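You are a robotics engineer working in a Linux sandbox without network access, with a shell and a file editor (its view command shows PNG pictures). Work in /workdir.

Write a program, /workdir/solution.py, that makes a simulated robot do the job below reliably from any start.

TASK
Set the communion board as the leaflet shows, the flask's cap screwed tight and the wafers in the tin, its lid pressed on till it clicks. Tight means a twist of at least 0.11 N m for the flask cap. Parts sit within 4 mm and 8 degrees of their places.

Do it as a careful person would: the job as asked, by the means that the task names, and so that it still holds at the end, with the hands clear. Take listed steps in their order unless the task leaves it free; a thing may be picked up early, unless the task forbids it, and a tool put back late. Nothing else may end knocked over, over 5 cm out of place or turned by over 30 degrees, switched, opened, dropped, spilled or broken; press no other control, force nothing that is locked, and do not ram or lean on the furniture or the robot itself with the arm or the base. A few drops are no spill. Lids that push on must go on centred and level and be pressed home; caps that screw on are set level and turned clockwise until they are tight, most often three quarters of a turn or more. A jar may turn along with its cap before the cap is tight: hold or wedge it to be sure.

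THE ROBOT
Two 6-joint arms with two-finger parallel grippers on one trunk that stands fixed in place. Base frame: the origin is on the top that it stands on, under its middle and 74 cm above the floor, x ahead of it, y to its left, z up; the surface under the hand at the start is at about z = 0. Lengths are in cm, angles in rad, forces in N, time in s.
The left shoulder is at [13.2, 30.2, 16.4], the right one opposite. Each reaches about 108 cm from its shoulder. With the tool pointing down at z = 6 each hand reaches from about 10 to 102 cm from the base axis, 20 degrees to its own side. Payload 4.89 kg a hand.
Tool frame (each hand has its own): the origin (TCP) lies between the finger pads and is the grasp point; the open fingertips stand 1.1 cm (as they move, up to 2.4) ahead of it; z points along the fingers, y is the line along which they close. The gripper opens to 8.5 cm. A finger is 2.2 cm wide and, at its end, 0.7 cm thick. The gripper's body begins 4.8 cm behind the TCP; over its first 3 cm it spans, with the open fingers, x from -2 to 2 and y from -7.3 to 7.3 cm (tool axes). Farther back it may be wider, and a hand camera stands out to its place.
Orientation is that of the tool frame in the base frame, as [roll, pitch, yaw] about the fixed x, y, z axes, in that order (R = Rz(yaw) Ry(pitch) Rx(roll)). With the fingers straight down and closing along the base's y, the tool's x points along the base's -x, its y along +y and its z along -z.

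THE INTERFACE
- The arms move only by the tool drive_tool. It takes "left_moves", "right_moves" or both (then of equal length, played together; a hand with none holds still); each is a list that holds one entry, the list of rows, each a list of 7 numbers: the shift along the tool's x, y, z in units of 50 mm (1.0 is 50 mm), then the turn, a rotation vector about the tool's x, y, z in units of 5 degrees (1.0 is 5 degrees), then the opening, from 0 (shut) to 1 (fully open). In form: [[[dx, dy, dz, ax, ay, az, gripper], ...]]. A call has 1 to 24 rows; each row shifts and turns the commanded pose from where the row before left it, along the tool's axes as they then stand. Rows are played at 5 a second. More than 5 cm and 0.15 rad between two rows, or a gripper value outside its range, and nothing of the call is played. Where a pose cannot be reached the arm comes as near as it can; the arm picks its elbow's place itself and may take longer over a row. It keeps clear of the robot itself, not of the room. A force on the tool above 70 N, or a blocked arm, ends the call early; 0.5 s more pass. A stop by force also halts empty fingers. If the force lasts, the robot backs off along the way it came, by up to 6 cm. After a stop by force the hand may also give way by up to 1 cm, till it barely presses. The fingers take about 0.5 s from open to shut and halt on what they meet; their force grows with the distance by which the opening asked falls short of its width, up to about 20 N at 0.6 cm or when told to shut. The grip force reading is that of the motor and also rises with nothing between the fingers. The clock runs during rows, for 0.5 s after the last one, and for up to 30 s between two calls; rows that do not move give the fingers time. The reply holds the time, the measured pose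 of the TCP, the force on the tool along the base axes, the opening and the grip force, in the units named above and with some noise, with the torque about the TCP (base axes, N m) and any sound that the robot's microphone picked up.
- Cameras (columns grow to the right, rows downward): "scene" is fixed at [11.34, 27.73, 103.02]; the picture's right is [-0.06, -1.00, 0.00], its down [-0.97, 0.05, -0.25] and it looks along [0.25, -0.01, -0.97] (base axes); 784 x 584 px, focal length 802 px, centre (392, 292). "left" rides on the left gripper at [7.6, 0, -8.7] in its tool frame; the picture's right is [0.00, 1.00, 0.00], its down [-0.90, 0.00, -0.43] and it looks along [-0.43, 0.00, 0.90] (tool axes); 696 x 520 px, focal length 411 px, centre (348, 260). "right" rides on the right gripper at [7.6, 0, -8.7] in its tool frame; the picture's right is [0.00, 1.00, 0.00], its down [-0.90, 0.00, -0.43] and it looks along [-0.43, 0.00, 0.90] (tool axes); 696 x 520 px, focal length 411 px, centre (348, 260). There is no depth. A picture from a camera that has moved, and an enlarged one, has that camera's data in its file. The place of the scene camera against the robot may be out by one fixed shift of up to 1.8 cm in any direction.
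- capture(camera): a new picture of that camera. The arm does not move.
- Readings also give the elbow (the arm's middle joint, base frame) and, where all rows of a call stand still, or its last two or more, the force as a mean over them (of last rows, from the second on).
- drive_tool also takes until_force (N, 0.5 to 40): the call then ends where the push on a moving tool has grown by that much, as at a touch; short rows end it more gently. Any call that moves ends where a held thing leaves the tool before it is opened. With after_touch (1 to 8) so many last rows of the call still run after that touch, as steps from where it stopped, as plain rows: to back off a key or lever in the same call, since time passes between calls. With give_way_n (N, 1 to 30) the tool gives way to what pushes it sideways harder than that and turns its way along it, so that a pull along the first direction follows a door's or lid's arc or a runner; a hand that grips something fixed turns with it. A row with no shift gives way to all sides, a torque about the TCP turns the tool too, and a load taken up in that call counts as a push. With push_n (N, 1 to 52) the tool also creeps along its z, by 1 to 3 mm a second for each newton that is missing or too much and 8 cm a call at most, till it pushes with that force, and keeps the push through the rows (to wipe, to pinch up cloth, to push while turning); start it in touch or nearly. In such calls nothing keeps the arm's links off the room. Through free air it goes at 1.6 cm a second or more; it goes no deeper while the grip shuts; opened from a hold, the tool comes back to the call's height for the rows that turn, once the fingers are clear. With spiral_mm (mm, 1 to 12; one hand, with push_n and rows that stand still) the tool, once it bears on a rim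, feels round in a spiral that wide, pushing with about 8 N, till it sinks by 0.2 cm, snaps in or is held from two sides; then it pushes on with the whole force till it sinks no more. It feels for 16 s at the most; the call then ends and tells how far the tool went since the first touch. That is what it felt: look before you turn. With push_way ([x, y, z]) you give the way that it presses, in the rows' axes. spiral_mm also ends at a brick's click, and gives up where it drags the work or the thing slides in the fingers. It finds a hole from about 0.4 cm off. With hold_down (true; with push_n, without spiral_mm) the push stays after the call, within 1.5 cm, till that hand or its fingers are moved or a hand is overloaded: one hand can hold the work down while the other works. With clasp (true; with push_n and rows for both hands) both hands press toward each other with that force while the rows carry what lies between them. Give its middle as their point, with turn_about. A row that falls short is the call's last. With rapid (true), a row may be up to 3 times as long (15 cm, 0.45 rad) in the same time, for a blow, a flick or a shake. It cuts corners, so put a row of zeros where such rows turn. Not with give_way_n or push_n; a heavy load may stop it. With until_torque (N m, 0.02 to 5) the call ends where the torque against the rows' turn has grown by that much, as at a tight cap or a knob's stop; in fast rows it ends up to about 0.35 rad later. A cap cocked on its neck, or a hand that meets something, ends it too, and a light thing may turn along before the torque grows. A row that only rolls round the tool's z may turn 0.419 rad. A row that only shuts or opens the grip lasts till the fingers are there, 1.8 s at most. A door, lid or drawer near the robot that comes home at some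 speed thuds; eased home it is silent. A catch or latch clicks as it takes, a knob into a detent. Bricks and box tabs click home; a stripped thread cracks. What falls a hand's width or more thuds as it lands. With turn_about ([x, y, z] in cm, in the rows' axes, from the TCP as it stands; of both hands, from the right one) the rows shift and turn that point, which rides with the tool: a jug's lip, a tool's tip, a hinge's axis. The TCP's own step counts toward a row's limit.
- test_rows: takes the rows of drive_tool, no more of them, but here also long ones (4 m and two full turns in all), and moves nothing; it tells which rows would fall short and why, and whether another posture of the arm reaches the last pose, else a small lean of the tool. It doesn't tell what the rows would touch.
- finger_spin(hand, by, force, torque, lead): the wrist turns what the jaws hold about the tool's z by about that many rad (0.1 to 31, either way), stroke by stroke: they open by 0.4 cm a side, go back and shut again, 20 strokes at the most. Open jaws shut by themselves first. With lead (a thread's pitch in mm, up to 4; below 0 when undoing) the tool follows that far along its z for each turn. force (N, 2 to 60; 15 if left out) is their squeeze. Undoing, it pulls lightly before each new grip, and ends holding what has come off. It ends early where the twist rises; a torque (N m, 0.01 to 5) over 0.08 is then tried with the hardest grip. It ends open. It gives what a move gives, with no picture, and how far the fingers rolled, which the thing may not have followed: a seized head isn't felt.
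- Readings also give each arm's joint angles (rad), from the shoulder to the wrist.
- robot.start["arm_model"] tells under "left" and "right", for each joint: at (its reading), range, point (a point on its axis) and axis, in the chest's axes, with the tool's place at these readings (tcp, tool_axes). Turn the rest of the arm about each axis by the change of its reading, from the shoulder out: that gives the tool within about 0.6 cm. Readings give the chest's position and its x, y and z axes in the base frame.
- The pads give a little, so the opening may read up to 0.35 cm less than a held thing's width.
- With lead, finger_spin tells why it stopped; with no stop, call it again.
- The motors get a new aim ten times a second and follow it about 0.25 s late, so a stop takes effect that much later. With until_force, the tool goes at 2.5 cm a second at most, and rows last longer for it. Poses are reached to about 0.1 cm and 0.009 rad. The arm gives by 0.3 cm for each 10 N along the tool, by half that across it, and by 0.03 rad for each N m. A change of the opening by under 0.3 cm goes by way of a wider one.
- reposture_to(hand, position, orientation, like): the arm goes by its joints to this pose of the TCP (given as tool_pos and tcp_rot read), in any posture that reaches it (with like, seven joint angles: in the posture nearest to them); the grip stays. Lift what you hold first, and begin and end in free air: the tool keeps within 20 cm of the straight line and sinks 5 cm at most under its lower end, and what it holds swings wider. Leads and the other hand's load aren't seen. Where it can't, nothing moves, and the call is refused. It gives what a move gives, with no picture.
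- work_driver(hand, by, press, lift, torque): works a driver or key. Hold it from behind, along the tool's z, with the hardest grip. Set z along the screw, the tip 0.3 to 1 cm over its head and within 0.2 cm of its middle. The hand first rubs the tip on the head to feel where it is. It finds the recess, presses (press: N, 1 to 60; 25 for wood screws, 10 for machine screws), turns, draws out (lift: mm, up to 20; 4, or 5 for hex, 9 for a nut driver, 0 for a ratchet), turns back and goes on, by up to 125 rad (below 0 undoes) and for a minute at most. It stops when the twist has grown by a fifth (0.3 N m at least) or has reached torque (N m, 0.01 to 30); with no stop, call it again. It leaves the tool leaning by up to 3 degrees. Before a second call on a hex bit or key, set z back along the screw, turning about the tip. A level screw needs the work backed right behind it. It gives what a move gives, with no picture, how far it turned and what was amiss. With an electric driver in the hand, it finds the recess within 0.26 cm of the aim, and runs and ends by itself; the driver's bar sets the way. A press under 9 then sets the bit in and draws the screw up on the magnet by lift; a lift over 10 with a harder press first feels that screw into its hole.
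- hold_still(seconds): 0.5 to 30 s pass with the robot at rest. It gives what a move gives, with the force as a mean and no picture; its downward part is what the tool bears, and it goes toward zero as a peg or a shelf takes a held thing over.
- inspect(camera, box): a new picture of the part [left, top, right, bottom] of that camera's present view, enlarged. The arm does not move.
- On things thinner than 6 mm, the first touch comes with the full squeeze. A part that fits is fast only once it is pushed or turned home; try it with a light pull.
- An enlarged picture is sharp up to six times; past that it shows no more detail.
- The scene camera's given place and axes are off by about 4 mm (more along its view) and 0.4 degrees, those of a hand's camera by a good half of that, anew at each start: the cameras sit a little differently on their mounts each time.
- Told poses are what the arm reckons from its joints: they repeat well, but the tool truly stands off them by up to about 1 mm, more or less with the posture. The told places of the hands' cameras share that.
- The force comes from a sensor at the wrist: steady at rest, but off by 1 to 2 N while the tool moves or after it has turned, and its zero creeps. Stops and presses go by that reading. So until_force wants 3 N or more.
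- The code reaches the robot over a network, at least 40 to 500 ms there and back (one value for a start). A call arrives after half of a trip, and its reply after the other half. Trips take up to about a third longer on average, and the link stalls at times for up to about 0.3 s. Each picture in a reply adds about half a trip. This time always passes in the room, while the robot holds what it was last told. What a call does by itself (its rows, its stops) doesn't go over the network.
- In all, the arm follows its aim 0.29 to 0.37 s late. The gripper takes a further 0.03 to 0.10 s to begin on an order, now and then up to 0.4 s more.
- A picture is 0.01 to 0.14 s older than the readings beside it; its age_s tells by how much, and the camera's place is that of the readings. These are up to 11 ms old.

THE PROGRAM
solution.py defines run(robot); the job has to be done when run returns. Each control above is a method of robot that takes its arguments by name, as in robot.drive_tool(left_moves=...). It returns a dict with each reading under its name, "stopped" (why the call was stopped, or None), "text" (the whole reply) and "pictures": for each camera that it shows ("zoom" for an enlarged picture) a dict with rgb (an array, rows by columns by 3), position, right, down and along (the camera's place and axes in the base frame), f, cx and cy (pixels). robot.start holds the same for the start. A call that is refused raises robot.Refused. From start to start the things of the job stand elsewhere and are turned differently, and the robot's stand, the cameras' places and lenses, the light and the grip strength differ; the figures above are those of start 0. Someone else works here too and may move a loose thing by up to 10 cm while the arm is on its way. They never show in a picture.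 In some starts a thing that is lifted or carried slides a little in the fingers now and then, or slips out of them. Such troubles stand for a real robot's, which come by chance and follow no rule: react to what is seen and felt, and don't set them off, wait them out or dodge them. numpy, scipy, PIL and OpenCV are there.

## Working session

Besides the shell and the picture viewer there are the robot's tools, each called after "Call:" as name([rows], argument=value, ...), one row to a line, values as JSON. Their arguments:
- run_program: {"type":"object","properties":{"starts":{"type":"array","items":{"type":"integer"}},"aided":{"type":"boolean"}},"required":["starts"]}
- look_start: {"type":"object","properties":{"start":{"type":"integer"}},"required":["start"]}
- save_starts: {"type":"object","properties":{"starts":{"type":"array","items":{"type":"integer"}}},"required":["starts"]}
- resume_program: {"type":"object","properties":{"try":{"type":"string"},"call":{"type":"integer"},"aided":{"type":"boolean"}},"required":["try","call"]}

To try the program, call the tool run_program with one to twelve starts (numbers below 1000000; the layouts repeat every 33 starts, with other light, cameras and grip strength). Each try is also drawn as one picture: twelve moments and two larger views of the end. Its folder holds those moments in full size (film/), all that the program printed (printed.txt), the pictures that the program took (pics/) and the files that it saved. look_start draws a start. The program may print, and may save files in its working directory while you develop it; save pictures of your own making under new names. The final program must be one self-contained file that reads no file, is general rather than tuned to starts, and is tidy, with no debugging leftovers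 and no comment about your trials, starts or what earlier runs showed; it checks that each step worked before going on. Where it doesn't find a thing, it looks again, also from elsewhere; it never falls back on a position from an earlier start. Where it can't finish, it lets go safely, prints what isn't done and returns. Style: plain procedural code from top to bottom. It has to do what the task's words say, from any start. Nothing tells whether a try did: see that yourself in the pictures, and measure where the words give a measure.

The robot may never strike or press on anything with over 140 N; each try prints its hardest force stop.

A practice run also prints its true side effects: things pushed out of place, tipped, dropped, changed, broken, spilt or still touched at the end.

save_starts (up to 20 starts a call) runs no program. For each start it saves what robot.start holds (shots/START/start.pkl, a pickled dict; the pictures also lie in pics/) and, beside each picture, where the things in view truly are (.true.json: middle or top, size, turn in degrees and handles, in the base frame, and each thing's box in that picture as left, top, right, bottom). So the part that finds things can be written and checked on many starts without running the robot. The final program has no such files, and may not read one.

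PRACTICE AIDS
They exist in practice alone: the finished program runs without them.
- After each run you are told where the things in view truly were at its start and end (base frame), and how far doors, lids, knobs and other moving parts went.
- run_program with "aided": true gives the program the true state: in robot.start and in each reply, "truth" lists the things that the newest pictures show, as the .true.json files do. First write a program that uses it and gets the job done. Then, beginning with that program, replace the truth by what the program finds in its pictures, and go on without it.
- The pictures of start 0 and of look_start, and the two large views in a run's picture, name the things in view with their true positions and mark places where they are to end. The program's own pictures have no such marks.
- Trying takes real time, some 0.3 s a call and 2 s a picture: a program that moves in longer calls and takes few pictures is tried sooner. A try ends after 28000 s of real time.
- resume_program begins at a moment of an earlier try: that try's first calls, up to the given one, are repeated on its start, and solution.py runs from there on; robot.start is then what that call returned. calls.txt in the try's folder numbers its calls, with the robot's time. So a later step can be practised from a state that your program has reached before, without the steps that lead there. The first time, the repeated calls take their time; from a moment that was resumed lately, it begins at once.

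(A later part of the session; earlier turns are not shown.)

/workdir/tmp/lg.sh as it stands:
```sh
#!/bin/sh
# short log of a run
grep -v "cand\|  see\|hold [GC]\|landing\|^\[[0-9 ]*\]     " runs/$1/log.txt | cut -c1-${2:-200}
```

Call:
run_program(starts=[1023,1026,1027,1028,1029,1030,1032,1034,1035,1036,1038,1039], aided=true)

```text
start 1023: the program ran to its end; ended at 716 s after 397 calls; force stops 0; side effects: none; picture: runs/040_start1023/film.png
truly, at the start (base frame, cm): communion board middle [30.6, 14.3, 1.2], turned -90.0 degrees; communion cup middle [40.6, 32.3, 1.9], turned 28.0 degrees; communion cup middle [43.1, 15.0, 1.9], turned 11.0 degrees; communion cup middle [43.1, 25.2, 1.9], turned 177.0 degrees; communion cup middle [48.5, 9.3, 1.9], turned -108.0 degrees; juice flask middle [18.3, 16.6, 3.9], turned 123.0 degrees; bread tin middle [10.0, 24.3, 1.5], turned 25.0 degrees; wafer pack middle [48.6, 23.7, 1.7], turned 170.0 degrees; footed plate middle [39.6, 53.4, 1.7], turned 134.0 degrees; brass cross middle [42.5, 45.8, 5.3], turned 171.0 degrees; flask cap middle [40.4, 39.2, 0.8], turned -156.0 degrees; tin lid middle [30.7, 36.4, 0.9], turned 15.0 degrees; ink cartridge middle [41.5, -7.2, 5.0], turned -90.0 degrees; bible stand leaflet middle [45.4, 81.0, 13.3], turned -90.0 degrees; ink cartridge middle [41.5, -12.8, 5.0], turned -90.0 degrees; cartridge block middle [41.5, -10.0, 1.4], turned -90.0 degrees
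truly, at the end (base frame, cm): communion board middle [30.6, 14.3, 1.2], turned -90.0 degrees; communion cup middle [26.4, 22.6, 2.7], turned 44.0 degrees; communion cup middle [26.4, 17.0, 2.7], turned 10.0 degrees; communion cup middle [26.5, 11.4, 2.7], turned 148.0 degrees; communion cup middle [26.5, 6.0, 2.7], turned -166.0 degrees; juice flask middle [33.6, 23.6, 4.7], turned 58.0 degrees; bread tin middle [33.7, 5.6, 2.3], turned -111.0 degrees; footed plate middle [33.6, 12.7, 2.5], turned 121.0 degrees; brass cross middle [33.5, 18.5, 6.1], turned -90.0 degrees; flask cap middle [33.6, 23.6, 8.2], turned 28.0 degrees; tin lid middle [33.7, 5.6, 4.2], turned 179.0 degrees
Setback: the lid is not where it was.
The board is set.

start 1026: the program ran to its end; ended at 871 s after 505 calls; force stops 1, the hardest at 75 N; side effects: none; picture: runs/040_start1026/film.png
truly, at the start (base frame, cm): communion board middle [22.1, 14.9, 1.2], turned 83.0 degrees; communion cup middle [34.1, 6.8, 1.9], turned -155.0 degrees; communion cup middle [4.4, 24.2, 1.9], turned 70.0 degrees; communion cup middle [39.6, 30.9, 1.9], turned 65.0 degrees; communion cup middle [44.7, 9.4, 1.9], turned -49.0 degrees; juice flask middle [17.8, 40.6, 3.9], turned 0.0 degrees; bread tin middle [26.9, 35.9, 1.5], turned -121.0 degrees; wafer pack middle [32.8, 44.0, 1.7], turned 7.0 degrees; footed plate middle [51.8, 52.7, 1.7], turned 94.0 degrees; brass cross middle [45.3, 18.0, 5.3], turned 159.0 degrees; flask cap middle [42.8, 41.7, 0.8], turned -135.0 degrees; tin lid middle [26.2, 50.4, 0.9], turned 0.0 degrees; marker leaflet middle [62.0, -18.0, 13.3], turned -90.0 degrees; marker cap middle [45.5, -28.0, 1.7], turned 90.0 degrees; marker cap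 middle [45.5, -22.0, 1.7], turned 90.0 degrees; oak plinth middle [21.5, 69.0, 2.2], turned -90.0 degrees
truly, at the end (base frame, cm): communion board middle [13.0, 15.9, 1.2], turned 64.0 degrees; communion cup middle [13.1, 6.6, 2.7], turned 136.0 degrees; communion cup middle [20.4, 21.5, 2.7], turned -16.0 degrees; communion cup middle [15.5, 11.6, 2.7], turned 22.0 degrees; communion cup middle [17.9, 16.6, 2.7], turned -62.0 degrees; juice flask middle [6.3, 8.9, 4.7], turned -158.0 degrees; bread tin middle [14.2, 25.1, 2.3], turned 178.0 degrees; footed plate middle [11.0, 18.6, 2.5], turned 13.0 degrees; brass cross middle [8.4, 13.5, 6.1], turned 63.0 degrees; flask cap middle [6.3, 8.9, 8.2], turned 56.0 degrees; tin lid middle [14.2, 25.0, 4.2], turned 77.0 degrees
Setback: a short move was stopped.
The board is set.

start 1027: the program ran to its end; ended at 778 s after 457 calls; force stops 0; side effects: none; picture: runs/040_start1027/film.png
truly, at the start (base frame, cm): communion board middle [31.0, 16.0, 1.2], turned -88.0 degrees; communion cup middle [54.4, 53.2, 1.9], turned 58.0 degrees; communion cup middle [28.6, 33.5, 1.9], turned 74.0 degrees; communion cup middle [46.9, 9.6, 1.9], turned -11.0 degrees; communion cup middle [44.1, 21.9, 1.9], turned -63.0 degrees; juice flask middle [42.9, 30.5, 3.9], turned -164.0 degrees; bread tin middle [4.7, 27.7, 1.5], turned 36.0 degrees; wafer pack middle [47.3, 15.0, 1.7], turned 97.0 degrees; footed plate middle [37.7, 43.4, 1.7], turned 145.0 degrees; flask cap middle [17.4, 26.5, 0.8], turned -75.0 degrees; tin lid middle [17.4, 14.8, 0.9], turned 78.0 degrees; notched side middle [24.1, 94.0, 7.6], turned -90.0 degrees; bible stand leaflet middle [45.4, 81.0, 13.3], turned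 -90.0 degrees; notched side middle [24.1, 88.0, 7.6], turned -90.0 degrees; parts block middle [24.0, 94.5, 0.9], turned -90.0 degrees; ink cartridge middle [41.5, -7.2, 5.0], turned -90.0 degrees
truly, at the end (base frame, cm): communion board middle [31.0, 16.0, 1.2], turned -88.0 degrees; communion cup middle [27.1, 7.5, 2.7], turned -116.0 degrees; communion cup middle [26.9, 13.0, 2.7], turned 38.0 degrees; communion cup middle [26.6, 18.7, 2.7], turned 61.0 degrees; communion cup middle [26.5, 24.2, 2.7], turned -68.0 degrees; juice flask middle [33.7, 25.3, 4.7], turned -163.0 degrees; bread tin middle [34.2, 7.4, 2.3], turned -129.0 degrees; footed plate middle [34.0, 14.5, 2.5], turned 133.0 degrees; brass cross middle [33.8, 20.3, 6.1], turned 91.0 degrees; flask cap middle [33.7, 25.3, 8.2], turned 95.0 degrees; tin lid middle [34.2, 7.4, 4.1], turned 54.0 degrees
The board is set.

start 1028: the program ran to its end; ended at 728 s after 464 calls; force stops 0; side effects: none; picture: runs/040_start1028/film.png
truly, at the start (base frame, cm): communion board middle [28.8, 14.3, 1.2], turned -88.0 degrees; communion cup middle [45.9, 28.9, 1.9], turned -22.0 degrees; communion cup middle [39.6, 24.1, 1.9], turned -159.0 degrees; communion cup middle [42.2, 18.6, 1.9], turned -81.0 degrees; communion cup middle [44.6, 5.1, 1.9], turned 171.0 degrees; juice flask middle [14.5, 23.1, 3.9], turned -3.0 degrees; bread tin middle [31.5, 49.8, 1.5], turned 0.0 degrees; wafer pack middle [34.9, 42.9, 1.7], turned 172.0 degrees; footed plate middle [42.4, 52.6, 1.7], turned -28.0 degrees; brass cross middle [31.8, 36.4, 5.3], turned 117.0 degrees; flask cap middle [25.7, 35.3, 0.8], turned -150.0 degrees; ink cartridge middle [41.5, -7.2, 5.0], turned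 -90.0 degrees; communion leaflet middle [61.9, 25.5, 13.3], turned -90.0 degrees; ink cartridge middle [41.5, -12.8, 5.0], turned -90.0 degrees; cartridge block middle [41.5, -10.0, 1.4], turned -90.0 degrees; filling stand middle [29.0, -9.0, 1.9], turned -90.0 degrees
truly, at the end (base frame, cm): communion board middle [28.8, 14.1, 1.2], turned -88.0 degrees; communion cup middle [24.8, 5.7, 2.7], turned -66.0 degrees; communion cup middle [24.6, 16.8, 2.7], turned -129.0 degrees; communion cup middle [24.3, 22.4, 2.7], turned -167.0 degrees; communion cup middle [24.7, 11.3, 2.7], turned 69.0 degrees; juice flask middle [31.6, 23.5, 4.7], turned -177.0 degrees; bread tin middle [32.1, 5.5, 2.3], turned -139.0 degrees; footed plate middle [31.9, 12.6, 2.5], turned -40.0 degrees; brass cross middle [31.7, 18.4, 6.1], turned 92.0 degrees; flask cap middle [31.6, 23.5, 8.2], turned -17.0 degrees; tin lid middle [32.1, 5.5, 4.1], turned 161.0 degrees
Setback: the cup is not where it was.
Setback: the cup has shifted.
The board is set.

start 1029: the program ran to its end; ended at 817 s after 439 calls; force stops 0; side effects: none; picture: runs/040_start1029/film.png
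truly, at the start (base frame, cm): communion board middle [30.0, 19.5, 1.2], turned -90.0 degrees; communion cup middle [22.1, 36.0, 1.9], turned 78.0 degrees; communion cup middle [37.3, 37.9, 1.9], turned 58.0 degrees; communion cup middle [41.9, 5.7, 1.9], turned 109.0 degrees; communion cup middle [43.7, 11.5, 1.9], turned 40.0 degrees; juice flask middle [43.9, 18.3, 3.9], turned 74.0 degrees; bread tin middle [29.1, 40.7, 1.5], turned 44.0 degrees; wafer pack middle [35.2, 48.3, 1.7], turned 66.0 degrees; footed plate middle [43.7, 48.2, 1.7], turned -82.0 degrees; brass cross middle [48.2, 29.3, 5.3], turned 88.0 degrees; flask cap middle [16.4, 18.3, 0.8], turned 7.0 degrees; tin lid middle [42.0, 27.7, 0.9], turned -126.0 degrees; ink cartridge middle [41.5, -2.2, 5.0], turned -90.0 degrees; ink cartridge middle [41.5, -7.8, 5.0], turned -90.0 degrees; cartridge block middle [41.5, -5.0, 1.4], turned -90.0 degrees; marker leaflet middle [61.9, -13.0, 13.3], turned -90.0 degrees
truly, at the end (base frame, cm): communion board middle [30.0, 19.5, 1.2], turned -90.0 degrees; communion cup middle [25.9, 11.1, 2.7], turned 80.0 degrees; communion cup middle [25.8, 27.9, 2.7], turned 148.0 degrees; communion cup middle [25.9, 16.7, 2.7], turned -25.0 degrees; communion cup middle [25.8, 22.2, 2.7], turned 70.0 degrees; juice flask middle [33.1, 28.8, 4.7], turned 51.0 degrees; bread tin middle [33.0, 10.8, 2.3], turned -1.0 degrees; footed plate middle [33.0, 18.0, 2.5], turned -128.0 degrees; brass cross middle [33.0, 23.7, 6.1], turned 90.0 degrees; flask cap middle [33.1, 28.8, 8.2], turned -113.0 degrees; tin lid middle [33.0, 10.8, 4.1], turned 128.0 degrees
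Setback: the cup is not where it was.
The board is set.

start 1030: the program ran to its end; ended at 775 s after 448 calls; force stops 0; side effects: none; picture: runs/040_start1030/film.png
truly, at the start (base frame, cm): communion board middle [25.5, 18.7, 1.2], turned -91.0 degrees; communion cup middle [36.8, 15.5, 1.9], turned -164.0 degrees; communion cup middle [36.7, 27.2, 1.9], turned 179.0 degrees; communion cup middle [37.8, 6.1, 1.9], turned -147.0 degrees; communion cup middle [42.9, 15.7, 1.9], turned 19.0 degrees; juice flask middle [35.3, 50.0, 3.9], turned -148.0 degrees; bread tin middle [18.4, 40.3, 1.5], turned -82.0 degrees; wafer pack middle [40.5, 40.4, 1.7], turned -73.0 degrees; footed plate middle [33.8, 58.6, 1.7], turned -108.0 degrees; brass cross middle [27.7, 38.0, 5.3], turned -75.0 degrees; flask cap middle [13.4, 24.0, 0.8], turned -96.0 degrees; tin lid middle [26.9, 49.0, 0.9], turned 44.0 degrees; ink cartridge middle [36.5, -2.2, 5.0], turned -90.0 degrees; marker leaflet middle [56.9, -13.0, 13.3], turned -90.0 degrees; notched side middle [19.1, 93.0, 7.6], turned -90.0 degrees; ink cartridge middle [36.5, -7.8, 5.0], turned -90.0 degrees
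truly, at the end (base frame, cm): communion board middle [25.4, 18.8, 1.2], turned -91.0 degrees; communion cup middle [21.4, 27.2, 2.7], turned -151.0 degrees; communion cup middle [21.2, 21.6, 2.7], turned -123.0 degrees; communion cup middle [21.1, 16.0, 2.7], turned -133.0 degrees; communion cup middle [20.9, 10.5, 2.7], turned -37.0 degrees; juice flask middle [28.6, 28.0, 4.7], turned 137.0 degrees; bread tin middle [28.3, 10.0, 2.3], turned 24.0 degrees; footed plate middle [28.4, 17.1, 2.5], turned 131.0 degrees; brass cross middle [28.5, 23.0, 6.1], turned -91.0 degrees; flask cap middle [28.6, 28.0, 8.2], turned 64.0 degrees; tin lid middle [28.3, 10.0, 4.1], turned 28.0 degrees
The board is set.

start 1032: the program ran to its end; ended at 678 s after 440 calls; force stops 0; side effects: none; picture: runs/040_start1032/film.png
truly, at the start (base frame, cm): communion board middle [21.9, 13.9, 1.2], turned 17.0 degrees; communion cup middle [37.2, 38.1, 1.9], turned 72.0 degrees; communion cup middle [45.5, 15.7, 1.9], turned 156.0 degrees; communion cup middle [42.4, 2.2, 1.9], turned 56.0 degrees; communion cup middle [29.9, 28.2, 1.9], turned -179.0 degrees; juice flask middle [44.8, 28.6, 3.9], turned -12.0 degrees; bread tin middle [29.4, 51.0, 1.5], turned -33.0 degrees; wafer pack middle [36.8, 30.5, 1.7], turned -32.0 degrees; footed plate middle [29.6, 38.8, 1.7], turned -159.0 degrees; brass cross middle [42.3, 9.0, 5.3], turned -112.0 degrees; flask cap middle [44.6, 49.7, 0.8], turned 164.0 degrees; tin lid middle [18.0, 30.3, 0.9], turned 152.0 degrees; ink cartridge middle [41.5, -7.2, 5.0], turned -90.0 degrees; ink cartridge middle [41.5, -12.8, 5.0], turned -90.0 degrees; cartridge block middle [41.5, -10.0, 1.4], turned -90.0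 degrees; bible stand leaflet middle [45.4, 81.0, 13.3], turned -90.0 degrees
truly, at the end (base frame, cm): communion board middle [21.9, 13.9, 1.2], turned 17.0 degrees; communion cup middle [15.2, 7.5, 2.7], turned 149.0 degrees; communion cup middle [25.9, 10.8, 2.7], turned 141.0 degrees; communion cup middle [31.1, 12.4, 2.7], turned 88.0 degrees; communion cup middle [20.5, 9.0, 2.7], turned -114.0 degrees; juice flask middle [12.3, 14.0, 4.7], turned 125.0 degrees; bread tin middle [29.4, 19.4, 2.3], turned 14.0 degrees; footed plate middle [22.5, 17.3, 2.5], turned -158.0 degrees; brass cross middle [17.0, 15.6, 6.1], turned 18.0 degrees; flask cap middle [12.3, 14.0, 8.2], turned -12.0 degrees; tin lid middle [29.4, 19.4, 4.1], turned 63.0 degrees
Setback: the cup is not where it was.
Setback: the cup is not where it was.
The board is set.

start 1034: the program ran to its end; ended at 1469 s after 673 calls; force stops 0; side effects: none; picture: runs/040_start1034/film.png
truly, at the start (base frame, cm): communion board middle [24.1, 8.1, 1.2], turned 175.0 degrees; communion cup middle [45.2, 9.4, 1.9], turned 75.0 degrees; communion cup middle [48.8, -7.8, 1.9], turned -26.0 degrees; communion cup middle [36.3, 23.1, 1.9], turned 6.0 degrees; communion cup middle [43.4, 2.2, 1.9], turned 47.0 degrees; juice flask middle [26.4, 39.4, 3.9], turned 78.0 degrees; bread tin middle [38.9, 36.4, 1.5], turned -8.0 degrees; wafer pack middle [30.6, 21.0, 1.7], turned -68.0 degrees; footed plate middle [19.0, 42.5, 1.7], turned 3.0 degrees; brass cross middle [34.0, 54.1, 5.3], turned 8.0 degrees; flask cap middle [26.9, 47.3, 0.8], turned 141.0 degrees; tin lid middle [43.4, 53.7, 0.9], turned -99.0 degrees; marker leaflet middle [62.1, -18.0, 13.3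], turned -90.0 degrees; marker cap middle [45.5, -28.0, 1.7], turned 90.0 degrees; marker cap middle [45.5, -22.0, 1.7], turned 90.0 degrees; ink cartridge middle [41.5, -12.8, 5.0], turned -90.0 degrees
truly, at the end (base frame, cm): communion board middle [24.1, 8.1, 1.2], turned 175.0 degrees; communion cup middle [50.0, 4.4, 1.4], turned 47.0 degrees; communion cup middle [21.7, 12.5, 2.7], turned -16.0 degrees; communion cup middle [32.8, 11.6, 2.7], turned 18.0 degrees; communion cup middle [27.2, 12.0, 2.7], turned 40.0 degrees; juice flask middle [33.1, 4.4, 4.7], turned -144.0 degrees; bread tin middle [15.1, 5.9, 2.3], turned -118.0 degrees; footed plate middle [22.3, 5.3, 2.5], turned 29.0 degrees; brass cross middle [28.1, 4.8, 6.1], turned -5.0 degrees; flask cap middle [33.1, 4.4, 8.2], turned -11.0 degrees; tin lid middle [15.1, 5.9, 4.1], turned 169.0 degrees; ink cartridge middle [41.5, -7.2, 5.0], turned -90.0 degrees; cartridge block middle [41.5, -10.0, 1.4], turned -90.0 degrees; ink cartridge middle [41.5, -12.8, 5.0], turned -90.0 degrees; communion leaflet middle [62.0, 25.5, 13.3], turned -90.0 degrees; marker leaflet middle [62.1, -18.0, 13.3], turned -90.0 degrees
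Setback: the cup slipped out of the fingers.
Setback: the cup is not where it was.
Setback: the fingers met something on the way down to the cup.
Setback: not found: cup.
Setback: not found: cup.
Setback: not found: cup.
Setback: not found: cup.
Setback: not found: cup.
Setback: not found: cup.
Setback: no hand can look at [24.  8.].
Setback: no hand can look at [24.  8.].
Setback: no hand can look at [24.  8.].
Not done: cup.

start 1035: the program ran to its end; ended at 588 s after 393 calls; force stops 0; side effects: none; picture: runs/040_start1035/film.png
truly, at the start (base frame, cm): communion board middle [19.5, 9.7, 1.2], turned 113.0 degrees; communion cup middle [29.6, 44.0, 1.9], turned -156.0 degrees; communion cup middle [35.9, 38.2, 1.9], turned -44.0 degrees; communion cup middle [35.9, 11.8, 1.9], turned -103.0 degrees; communion cup middle [40.7, 5.7, 1.9], turned -143.0 degrees; juice flask middle [29.1, 35.2, 3.9], turned 105.0 degrees; bread tin middle [20.2, 43.1, 1.5], turned 134.0 degrees; wafer pack middle [11.5, 31.4, 1.7], turned -39.0 degrees; footed plate middle [41.7, 46.7, 1.7], turned -159.0 degrees; brass cross middle [31.4, 27.6, 5.3], turned 136.0 degrees; flask cap middle [40.9, 18.0, 0.8], turned -144.0 degrees; tin lid middle [19.3, 31.3, 0.9], turned 173.0 degrees; marker leaflet middle [56.9, -23.0, 13.3], turned -90.0 degrees; marker cap middle [40.5, -27.0, 1.7], turned 90.0 degrees; marker cap middle [40.5, -33.0, 1.7], turned 90.0 degrees; bible stand leaflet middle [40.4, 76.0, 13.3], turned -90.0 degrees
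truly, at the end (base frame, cm): communion board middle [19.6, 9.7, 1.2], turned 114.0 degrees; communion cup middle [20.1, 19.0, 2.7], turned -179.0 degrees; communion cup middle [26.8, 3.6, 2.7], turned -140.0 degrees; communion cup middle [24.5, 8.8, 2.7], turned -141.0 degrees; communion cup middle [22.3, 13.9, 2.7], turned -45.0 degrees; juice flask middle [20.5, 0.1, 4.7], turned -118.0 degrees; bread tin middle [13.4, 16.6, 2.3], turned 96.0 degrees; footed plate middle [16.3, 10.0, 2.5], turned -91.0 degrees; brass cross middle [18.5, 4.6, 6.1], turned 114.0 degrees; flask cap middle [20.5, 0.1, 8.2], turned -67.0 degrees; tin lid middle [13.4, 16.6, 4.1], turned 166.0 degrees
The board is set.

start 1036: the program ran to its end; ended at 843 s after 417 calls; force stops 0; side effects: none; picture: runs/040_start1036/film.png
truly, at the start (base frame, cm): communion board middle [20.0, 18.3, 1.2], turned 71.0 degrees; communion cup middle [35.8, 23.1, 1.9], turned -97.0 degrees; communion cup middle [41.0, 11.7, 1.9], turned 94.0 degrees; communion cup middle [44.3, 18.3, 1.9], turned 90.0 degrees; communion cup middle [46.3, 2.6, 1.9], turned -46.0 degrees; juice flask middle [16.0, 37.6, 3.9], turned -115.0 degrees; bread tin middle [35.8, 39.0, 1.5], turned -90.0 degrees; wafer pack middle [34.5, 46.7, 1.7], turned 112.0 degrees; footed plate middle [45.3, 48.2, 1.7], turned 95.0 degrees; brass cross middle [34.6, 13.5, 5.3], turned 112.0 degrees; flask cap middle [42.9, 26.6, 0.8], turned 72.0 degrees; tin lid middle [22.2, 45.7, 0.9], turned -49.0 degrees; marker leaflet middle [62.1, -18.0, 13.3], turned -90.0 degrees; notched side middle [24.1, 88.0, 7.6], turned -90.0 degrees; marker cap middle [45.5, -28.0, 1.7], turned 90.0 degrees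; marker cap middle [45.5, -22.0, 1.7], turned 90.0 degrees
truly, at the end (base frame, cm): communion board middle [20.0, 18.3, 1.2], turned 70.0 degrees; communion cup middle [21.0, 9.0, 2.7], turned -176.0 degrees; communion cup middle [24.9, 19.6, 2.7], turned -152.0 degrees; communion cup middle [22.9, 14.3, 2.7], turned 56.0 degrees; communion cup middle [26.6, 24.8, 2.7], turned -127.0 degrees; juice flask middle [14.1, 10.7, 4.7], turned 177.0 degrees; bread tin middle [20.1, 27.6, 2.3], turned 40.0 degrees; wafer pack middle [20.1, 27.6, 2.9], turned -165.0 degrees; footed plate middle [17.6, 20.8, 2.5], turned -44.0 degrees; brass cross middle [15.7, 15.3, 6.1], turned 70.0 degrees; flask cap middle [14.1, 10.7, 8.2], turned 120.0 degrees; tin lid middle [20.1, 27.6, 4.1], turned -112.0 degrees
The board is set.

start 1038: the program ran to its end; ended at 699 s after 411 calls; force stops 0; side effects: none; picture: runs/040_start1038/film.png
truly, at the start (base frame, cm): communion board middle [19.7, 11.0, 1.2], turned 13.0 degrees; communion cup middle [19.1, 39.5, 1.9], turned 23.0 degrees; communion cup middle [38.4, 6.5, 1.9], turned -66.0 degrees; communion cup middle [45.0, 8.1, 1.9], turned -134.0 degrees; communion cup middle [40.7, -4.2, 1.9], turned 81.0 degrees; juice flask middle [30.4, 26.2, 3.9], turned -27.0 degrees; bread tin middle [52.1, 48.3, 1.5], turned -147.0 degrees; wafer pack middle [18.8, 45.6, 1.7], turned 151.0 degrees; footed plate middle [37.9, 35.4, 1.7], turned 161.0 degrees; brass cross middle [38.3, 19.6, 5.3], turned -172.0 degrees; flask cap middle [41.7, 45.7, 0.8], turned 1.0 degrees; tin lid middle [28.9, 34.8, 0.9], turned -100.0 degrees; ink cartridge middle [41.5, -12.2, 5.0], turned -90.0 degrees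; communion leaflet middle [61.9, 20.5, 13.3], turned -90.0 degrees; bible stand leaflet middle [45.4, 76.0, 13.3], turned -90.0 degrees; ink cartridge middle [41.5, -17.8, 5.0], turned -90.0 degrees
truly, at the end (base frame, cm): communion board middle [19.7, 11.0, 1.2], turned 13.0 degrees; communion cup middle [28.8, 8.8, 2.7], turned -130.0 degrees; communion cup middle [18.0, 6.2, 2.7], turned -53.0 degrees; communion cup middle [12.6, 4.9, 2.7], turned 40.0 degrees; communion cup middle [23.3, 7.5, 2.7], turned 156.0 degrees; juice flask middle [10.1, 11.7, 4.7], turned -53.0 degrees; bread tin middle [27.5, 15.9, 2.3], turned -142.0 degrees; footed plate middle [20.5, 14.3, 2.5], turned 160.0 degrees; brass cross middle [14.9, 12.9, 6.1], turned -166.0 degrees; flask cap middle [10.1, 11.7, 8.2], turned -19.0 degrees; tin lid middle [27.5, 15.9, 4.1], turned -104.0 degrees
The board is set.

start 1039: the program ran to its end; ended at 804 s after 465 calls; force stops 0; side effects: none; picture: runs/040_start1039/film.png
truly, at the start (base frame, cm): communion board middle [16.4, 17.6, 1.2], turned -95.0 degrees; communion cup middle [33.0, 11.8, 1.9], turned 102.0 degrees; communion cup middle [45.9, 37.2, 1.9], turned -146.0 degrees; communion cup middle [41.9, 18.5, 1.9], turned 22.0 degrees; communion cup middle [32.3, 18.6, 1.9], turned 49.0 degrees; juice flask middle [23.3, 34.9, 3.9], turned -27.0 degrees; wafer pack middle [33.4, 35.6, 1.7], turned 90.0 degrees; footed plate middle [36.9, 27.1, 1.7], turned 7.0 degrees; brass cross middle [38.7, 9.0, 5.3], turned -83.0 degrees; flask cap middle [28.8, 2.4, 0.8], turned 122.0 degrees; tin lid middle [37.0, 53.3, 0.9], turned 176.0 degrees; bible stand leaflet middle [45.4, 81.0, 13.3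], turned -90.0 degrees; notched side middle [24.1, 88.0, 7.6], turned -90.0 degrees; ink cartridge middle [41.5, -7.2, 5.0], turned -90.0 degrees; notched side middle [24.1, 94.0, 7.6], turned -90.0 degrees; ink cartridge middle [41.5, -12.8, 5.0], turned -90.0 degrees
truly, at the end (base frame, cm): communion board middle [16.4, 17.7, 1.2], turned -95.0 degrees; communion cup middle [11.9, 15.2, 2.7], turned 142.0 degrees; communion cup middle [11.4, 9.8, 2.7], turned 134.0 degrees; communion cup middle [12.5, 20.8, 2.7], turned 48.0 degrees; communion cup middle [13.0, 26.5, 2.7], turned 122.0 degrees; juice flask middle [20.2, 26.6, 4.7], turned 76.0 degrees; bread tin middle [18.5, 8.7, 2.3], turned 151.0 degrees; footed plate middle [19.2, 15.7, 2.5], turned 1.0 degrees; brass cross middle [19.8, 21.6, 6.1], turned 85.0 degrees; flask cap middle [20.2, 26.6, 8.2], turned -51.0 degrees; tin lid middle [18.5, 8.7, 4.1], turned 95.0 degrees
Setback: the cup is not where it was.
The board is set.
```

```bash
cd /workdir && pkill -f "seq 500"; sort -n -r tmp/mon.txt | head -2; tail -qn1 runs/040*/log.txt | cut -d' ' -f3-7 | tr '\n' ';'
```

```text
2837 37
2780 37
peak MB 301 cpu 51;peak MB 288 cpu 62;peak MB 321 cpu 55;peak MB 289 cpu 54;peak MB 301 cpu 52;peak MB 321 cpu 58;peak MB 292 cpu 52;peak MB 284 cpu 588;peak MB 277 cpu 40;peak MB 299 cpu 50;peak MB 301 cpu 56;peak MB 319 cpu 54;
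```

```bash
cd /workdir && ls runs | tail -15 && sh tmp/lg.sh 040_start1026 200 | head -150
```

```text
038_start1064
038_start1077
039_start1037
040_start1023
040_start1026
040_start1027
040_start1028
040_start1029
040_start1030
040_start1032
040_start1034
040_start1035
040_start1036
040_start1038
040_start1039
[0 0] == survey
[34 61] calib right [0.03 0.31 0.28] [ 0.01 -0.21  0.27] [22.12 14.89 -0.    1.45  0.  ]
[34 61] stock 8.5s 10 views lid[26.21 50.39 -0.    0.   -0.  ] cap[42.82 41.65  0.   -0.   -0.  ] wafers[32.8 44.  -0.  -0.   0. ] plate[51.85 52.71  0.   -0.01 -0.  ] cup[34.17  6.83  0.   -0.03  0. 
[34 61] == do_step ('flask', (-9.2, 3.0), 0.8, 2.4)
[34 61] plan 0.9s flask[17.76 40.58  0.    0.02  0.  ] right cost 9.5 pick [18.66 40.36  5.51  2.9  -0.26] park 2.88 
[62 120] == do_step ('cap', (-9.2, 3.0), 7.4, 8.6)
[62 120] plan 0.1s cap[42.82 41.65  0.   -0.   -0.  ] left cost 4.0 pick [42.82 41.65  2.69  0.26  0.  ] park 0.00 
[78 159] calib left [0.21 0.05 0.3 ] [ 0.26 -0.3  -0.17] [22.13 15.    0.02  1.45  0.  ]
[78 159] plan 0.1s cap[42.82 41.65  0.   -0.   -0.  ] left cost 1.1 pick [42.82 41.65  2.69  3.93  0.  ] park 0.00 
[151 297] twist True
[151 297] == do_step ('tin', (8.8, 3.0), 0.8, 2.4)
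[151 297] plan 0.3s tin[26.92 35.91 -0.   -0.01  0.  ] left cost 3.8 pick [27.15 35.68  3.55  5.49  0.26] park 0.00 
[172 330] == do_step ('wafers', (8.8, 3.0), 1.25, 3.8)
[172 330] plan 0.2s wafers[32.8 44.  -0.  -0.   0. ] left cost 3.4 pick [32.8  44.    4.54  6.02  0.  ] park 0.00 
[198 370] == do_step ('lid', (8.8, 3.0), 3.3, 3.8)
[198 370] plan 0.7s lid[26.21 50.39 -0.    0.   -0.  ] left cost 4.1 pick [26.43 50.26  2.56  5.76  0.26] park 0.00 ASIDE
[221 406] plan 0.1s lid[29.95 33.97  0.    0.39  0.  ] right cost 3.6 pick [29.95 33.97  2.34  0.92  0.  ] park 2.88 
[258 467] == do_step ('plate', (1.6, 3.0), 0.8, 2.4)
[258 467] plan 0.6s plate[51.85 52.71  0.   -0.01 -0.  ] left cost 7.3 pick [51.96 52.59  3.7   5.49  0.26] park 0.00 
[280 501]   route left [19.24 16.64  7.36  4.33  0.26] 29 2.2s
[295 535] == do_step ('cross', (-4.2, 3.0), 0.8, 2.4)
[295 535] plan 0.1s cross[45.28 18.    0.    2.82  0.  ] left cost 0.3 pick [45.28 18.    8.25  5.97  0.  ] park 0.00 
[329 586]   hold B cross [-0.76 -0.05  0.01  0.    0.06] 0.60 gap 0.61
[344 604] !! SETBACK a short move was stopped
[358 623] == do_step ('cross', (-4.2, 3.0), 0.8, 2.4)
[358 623] plan 0.1s cross[23.94  5.92  0.   -0.78  0.  ] left cost 0.2 pick [23.94  5.92  8.25 -0.78  0.  ] park 0.00 
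[381 654]   hold B cross [-0.   -0.05  0.    0.    0.  ] 0.74 gap 0.61
[394 689] == do_step ('cup', (-8.4, -4.2), 0.8, 2.4)
[394 689] plan 0.4s cup[34.17  6.83  0.   -0.03  0.  ] left cost 1.6 pick [34.17  6.83  4.6   4.68  0.  ] park 0.00 
[421 728] == do_step ('cup', (-2.8, -4.2), 0.8, 2.4)
[421 728] plan 0.2s cup[39.56 31.02  0.    0.02 -0.  ] left cost 1.4 pick [39.56 31.02  4.6   4.47  0.  ] park 0.00 
[445 765] == do_step ('cup', (2.8, -4.2), 0.8, 2.4)
[445 765] plan 0.3s cup[44.72  9.43  0.    0.02  0.  ] left cost 1.8 pick [44.72  9.43  4.6   3.95  0.  ] park 0.00 
[468 800] == do_step ('cup', (8.4, -4.2), 0.8, 2.4)
[468 800] plan 0.4s cup[ 4.32 24.25  0.   -0.   -0.  ] right cost 3.7 pick [ 4.32 24.25  4.6   2.09  0.  ] park 2.88 
[499 857] == check_board
[505 871] peak MB 288 cpu 62 limits (-1, -1) (-1, -1)
```

```bash
cd /workdir; wc -l src/*.py; cat tmp/when.py; cat tmp/lg.sh
```

```text
  108 src/1_head.py
  236 src/2_arm.py
  113 src/3_shapes.py
  262 src/4_see.py
  320 src/5_plan.py
  258 src/6_stock.py
  465 src/7_job.py
 1762 total
import pickle,sys,numpy as np
np.set_printoptions(precision=2,suppress=True)
P=pickle.load(open(f'runs/{sys.argv[1]}/data.pkl','rb')); last=None; n=0
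for p in P:
    t=[(x['centre'],x['tilt']) for x in p['truth'] or [] if sys.argv[2] in x['name']]
    if t:
        if t!=last: print('(last same',n,')',p['call'],p['by'],t)
        last=t; n=p['call']
#!/bin/sh
# short log of a run
grep -v "cand\|  see\|hold [GC]\|landing\|^\[[0-9 ]*\]     " runs/$1/log.txt | cut -c1-${2:-200}
```

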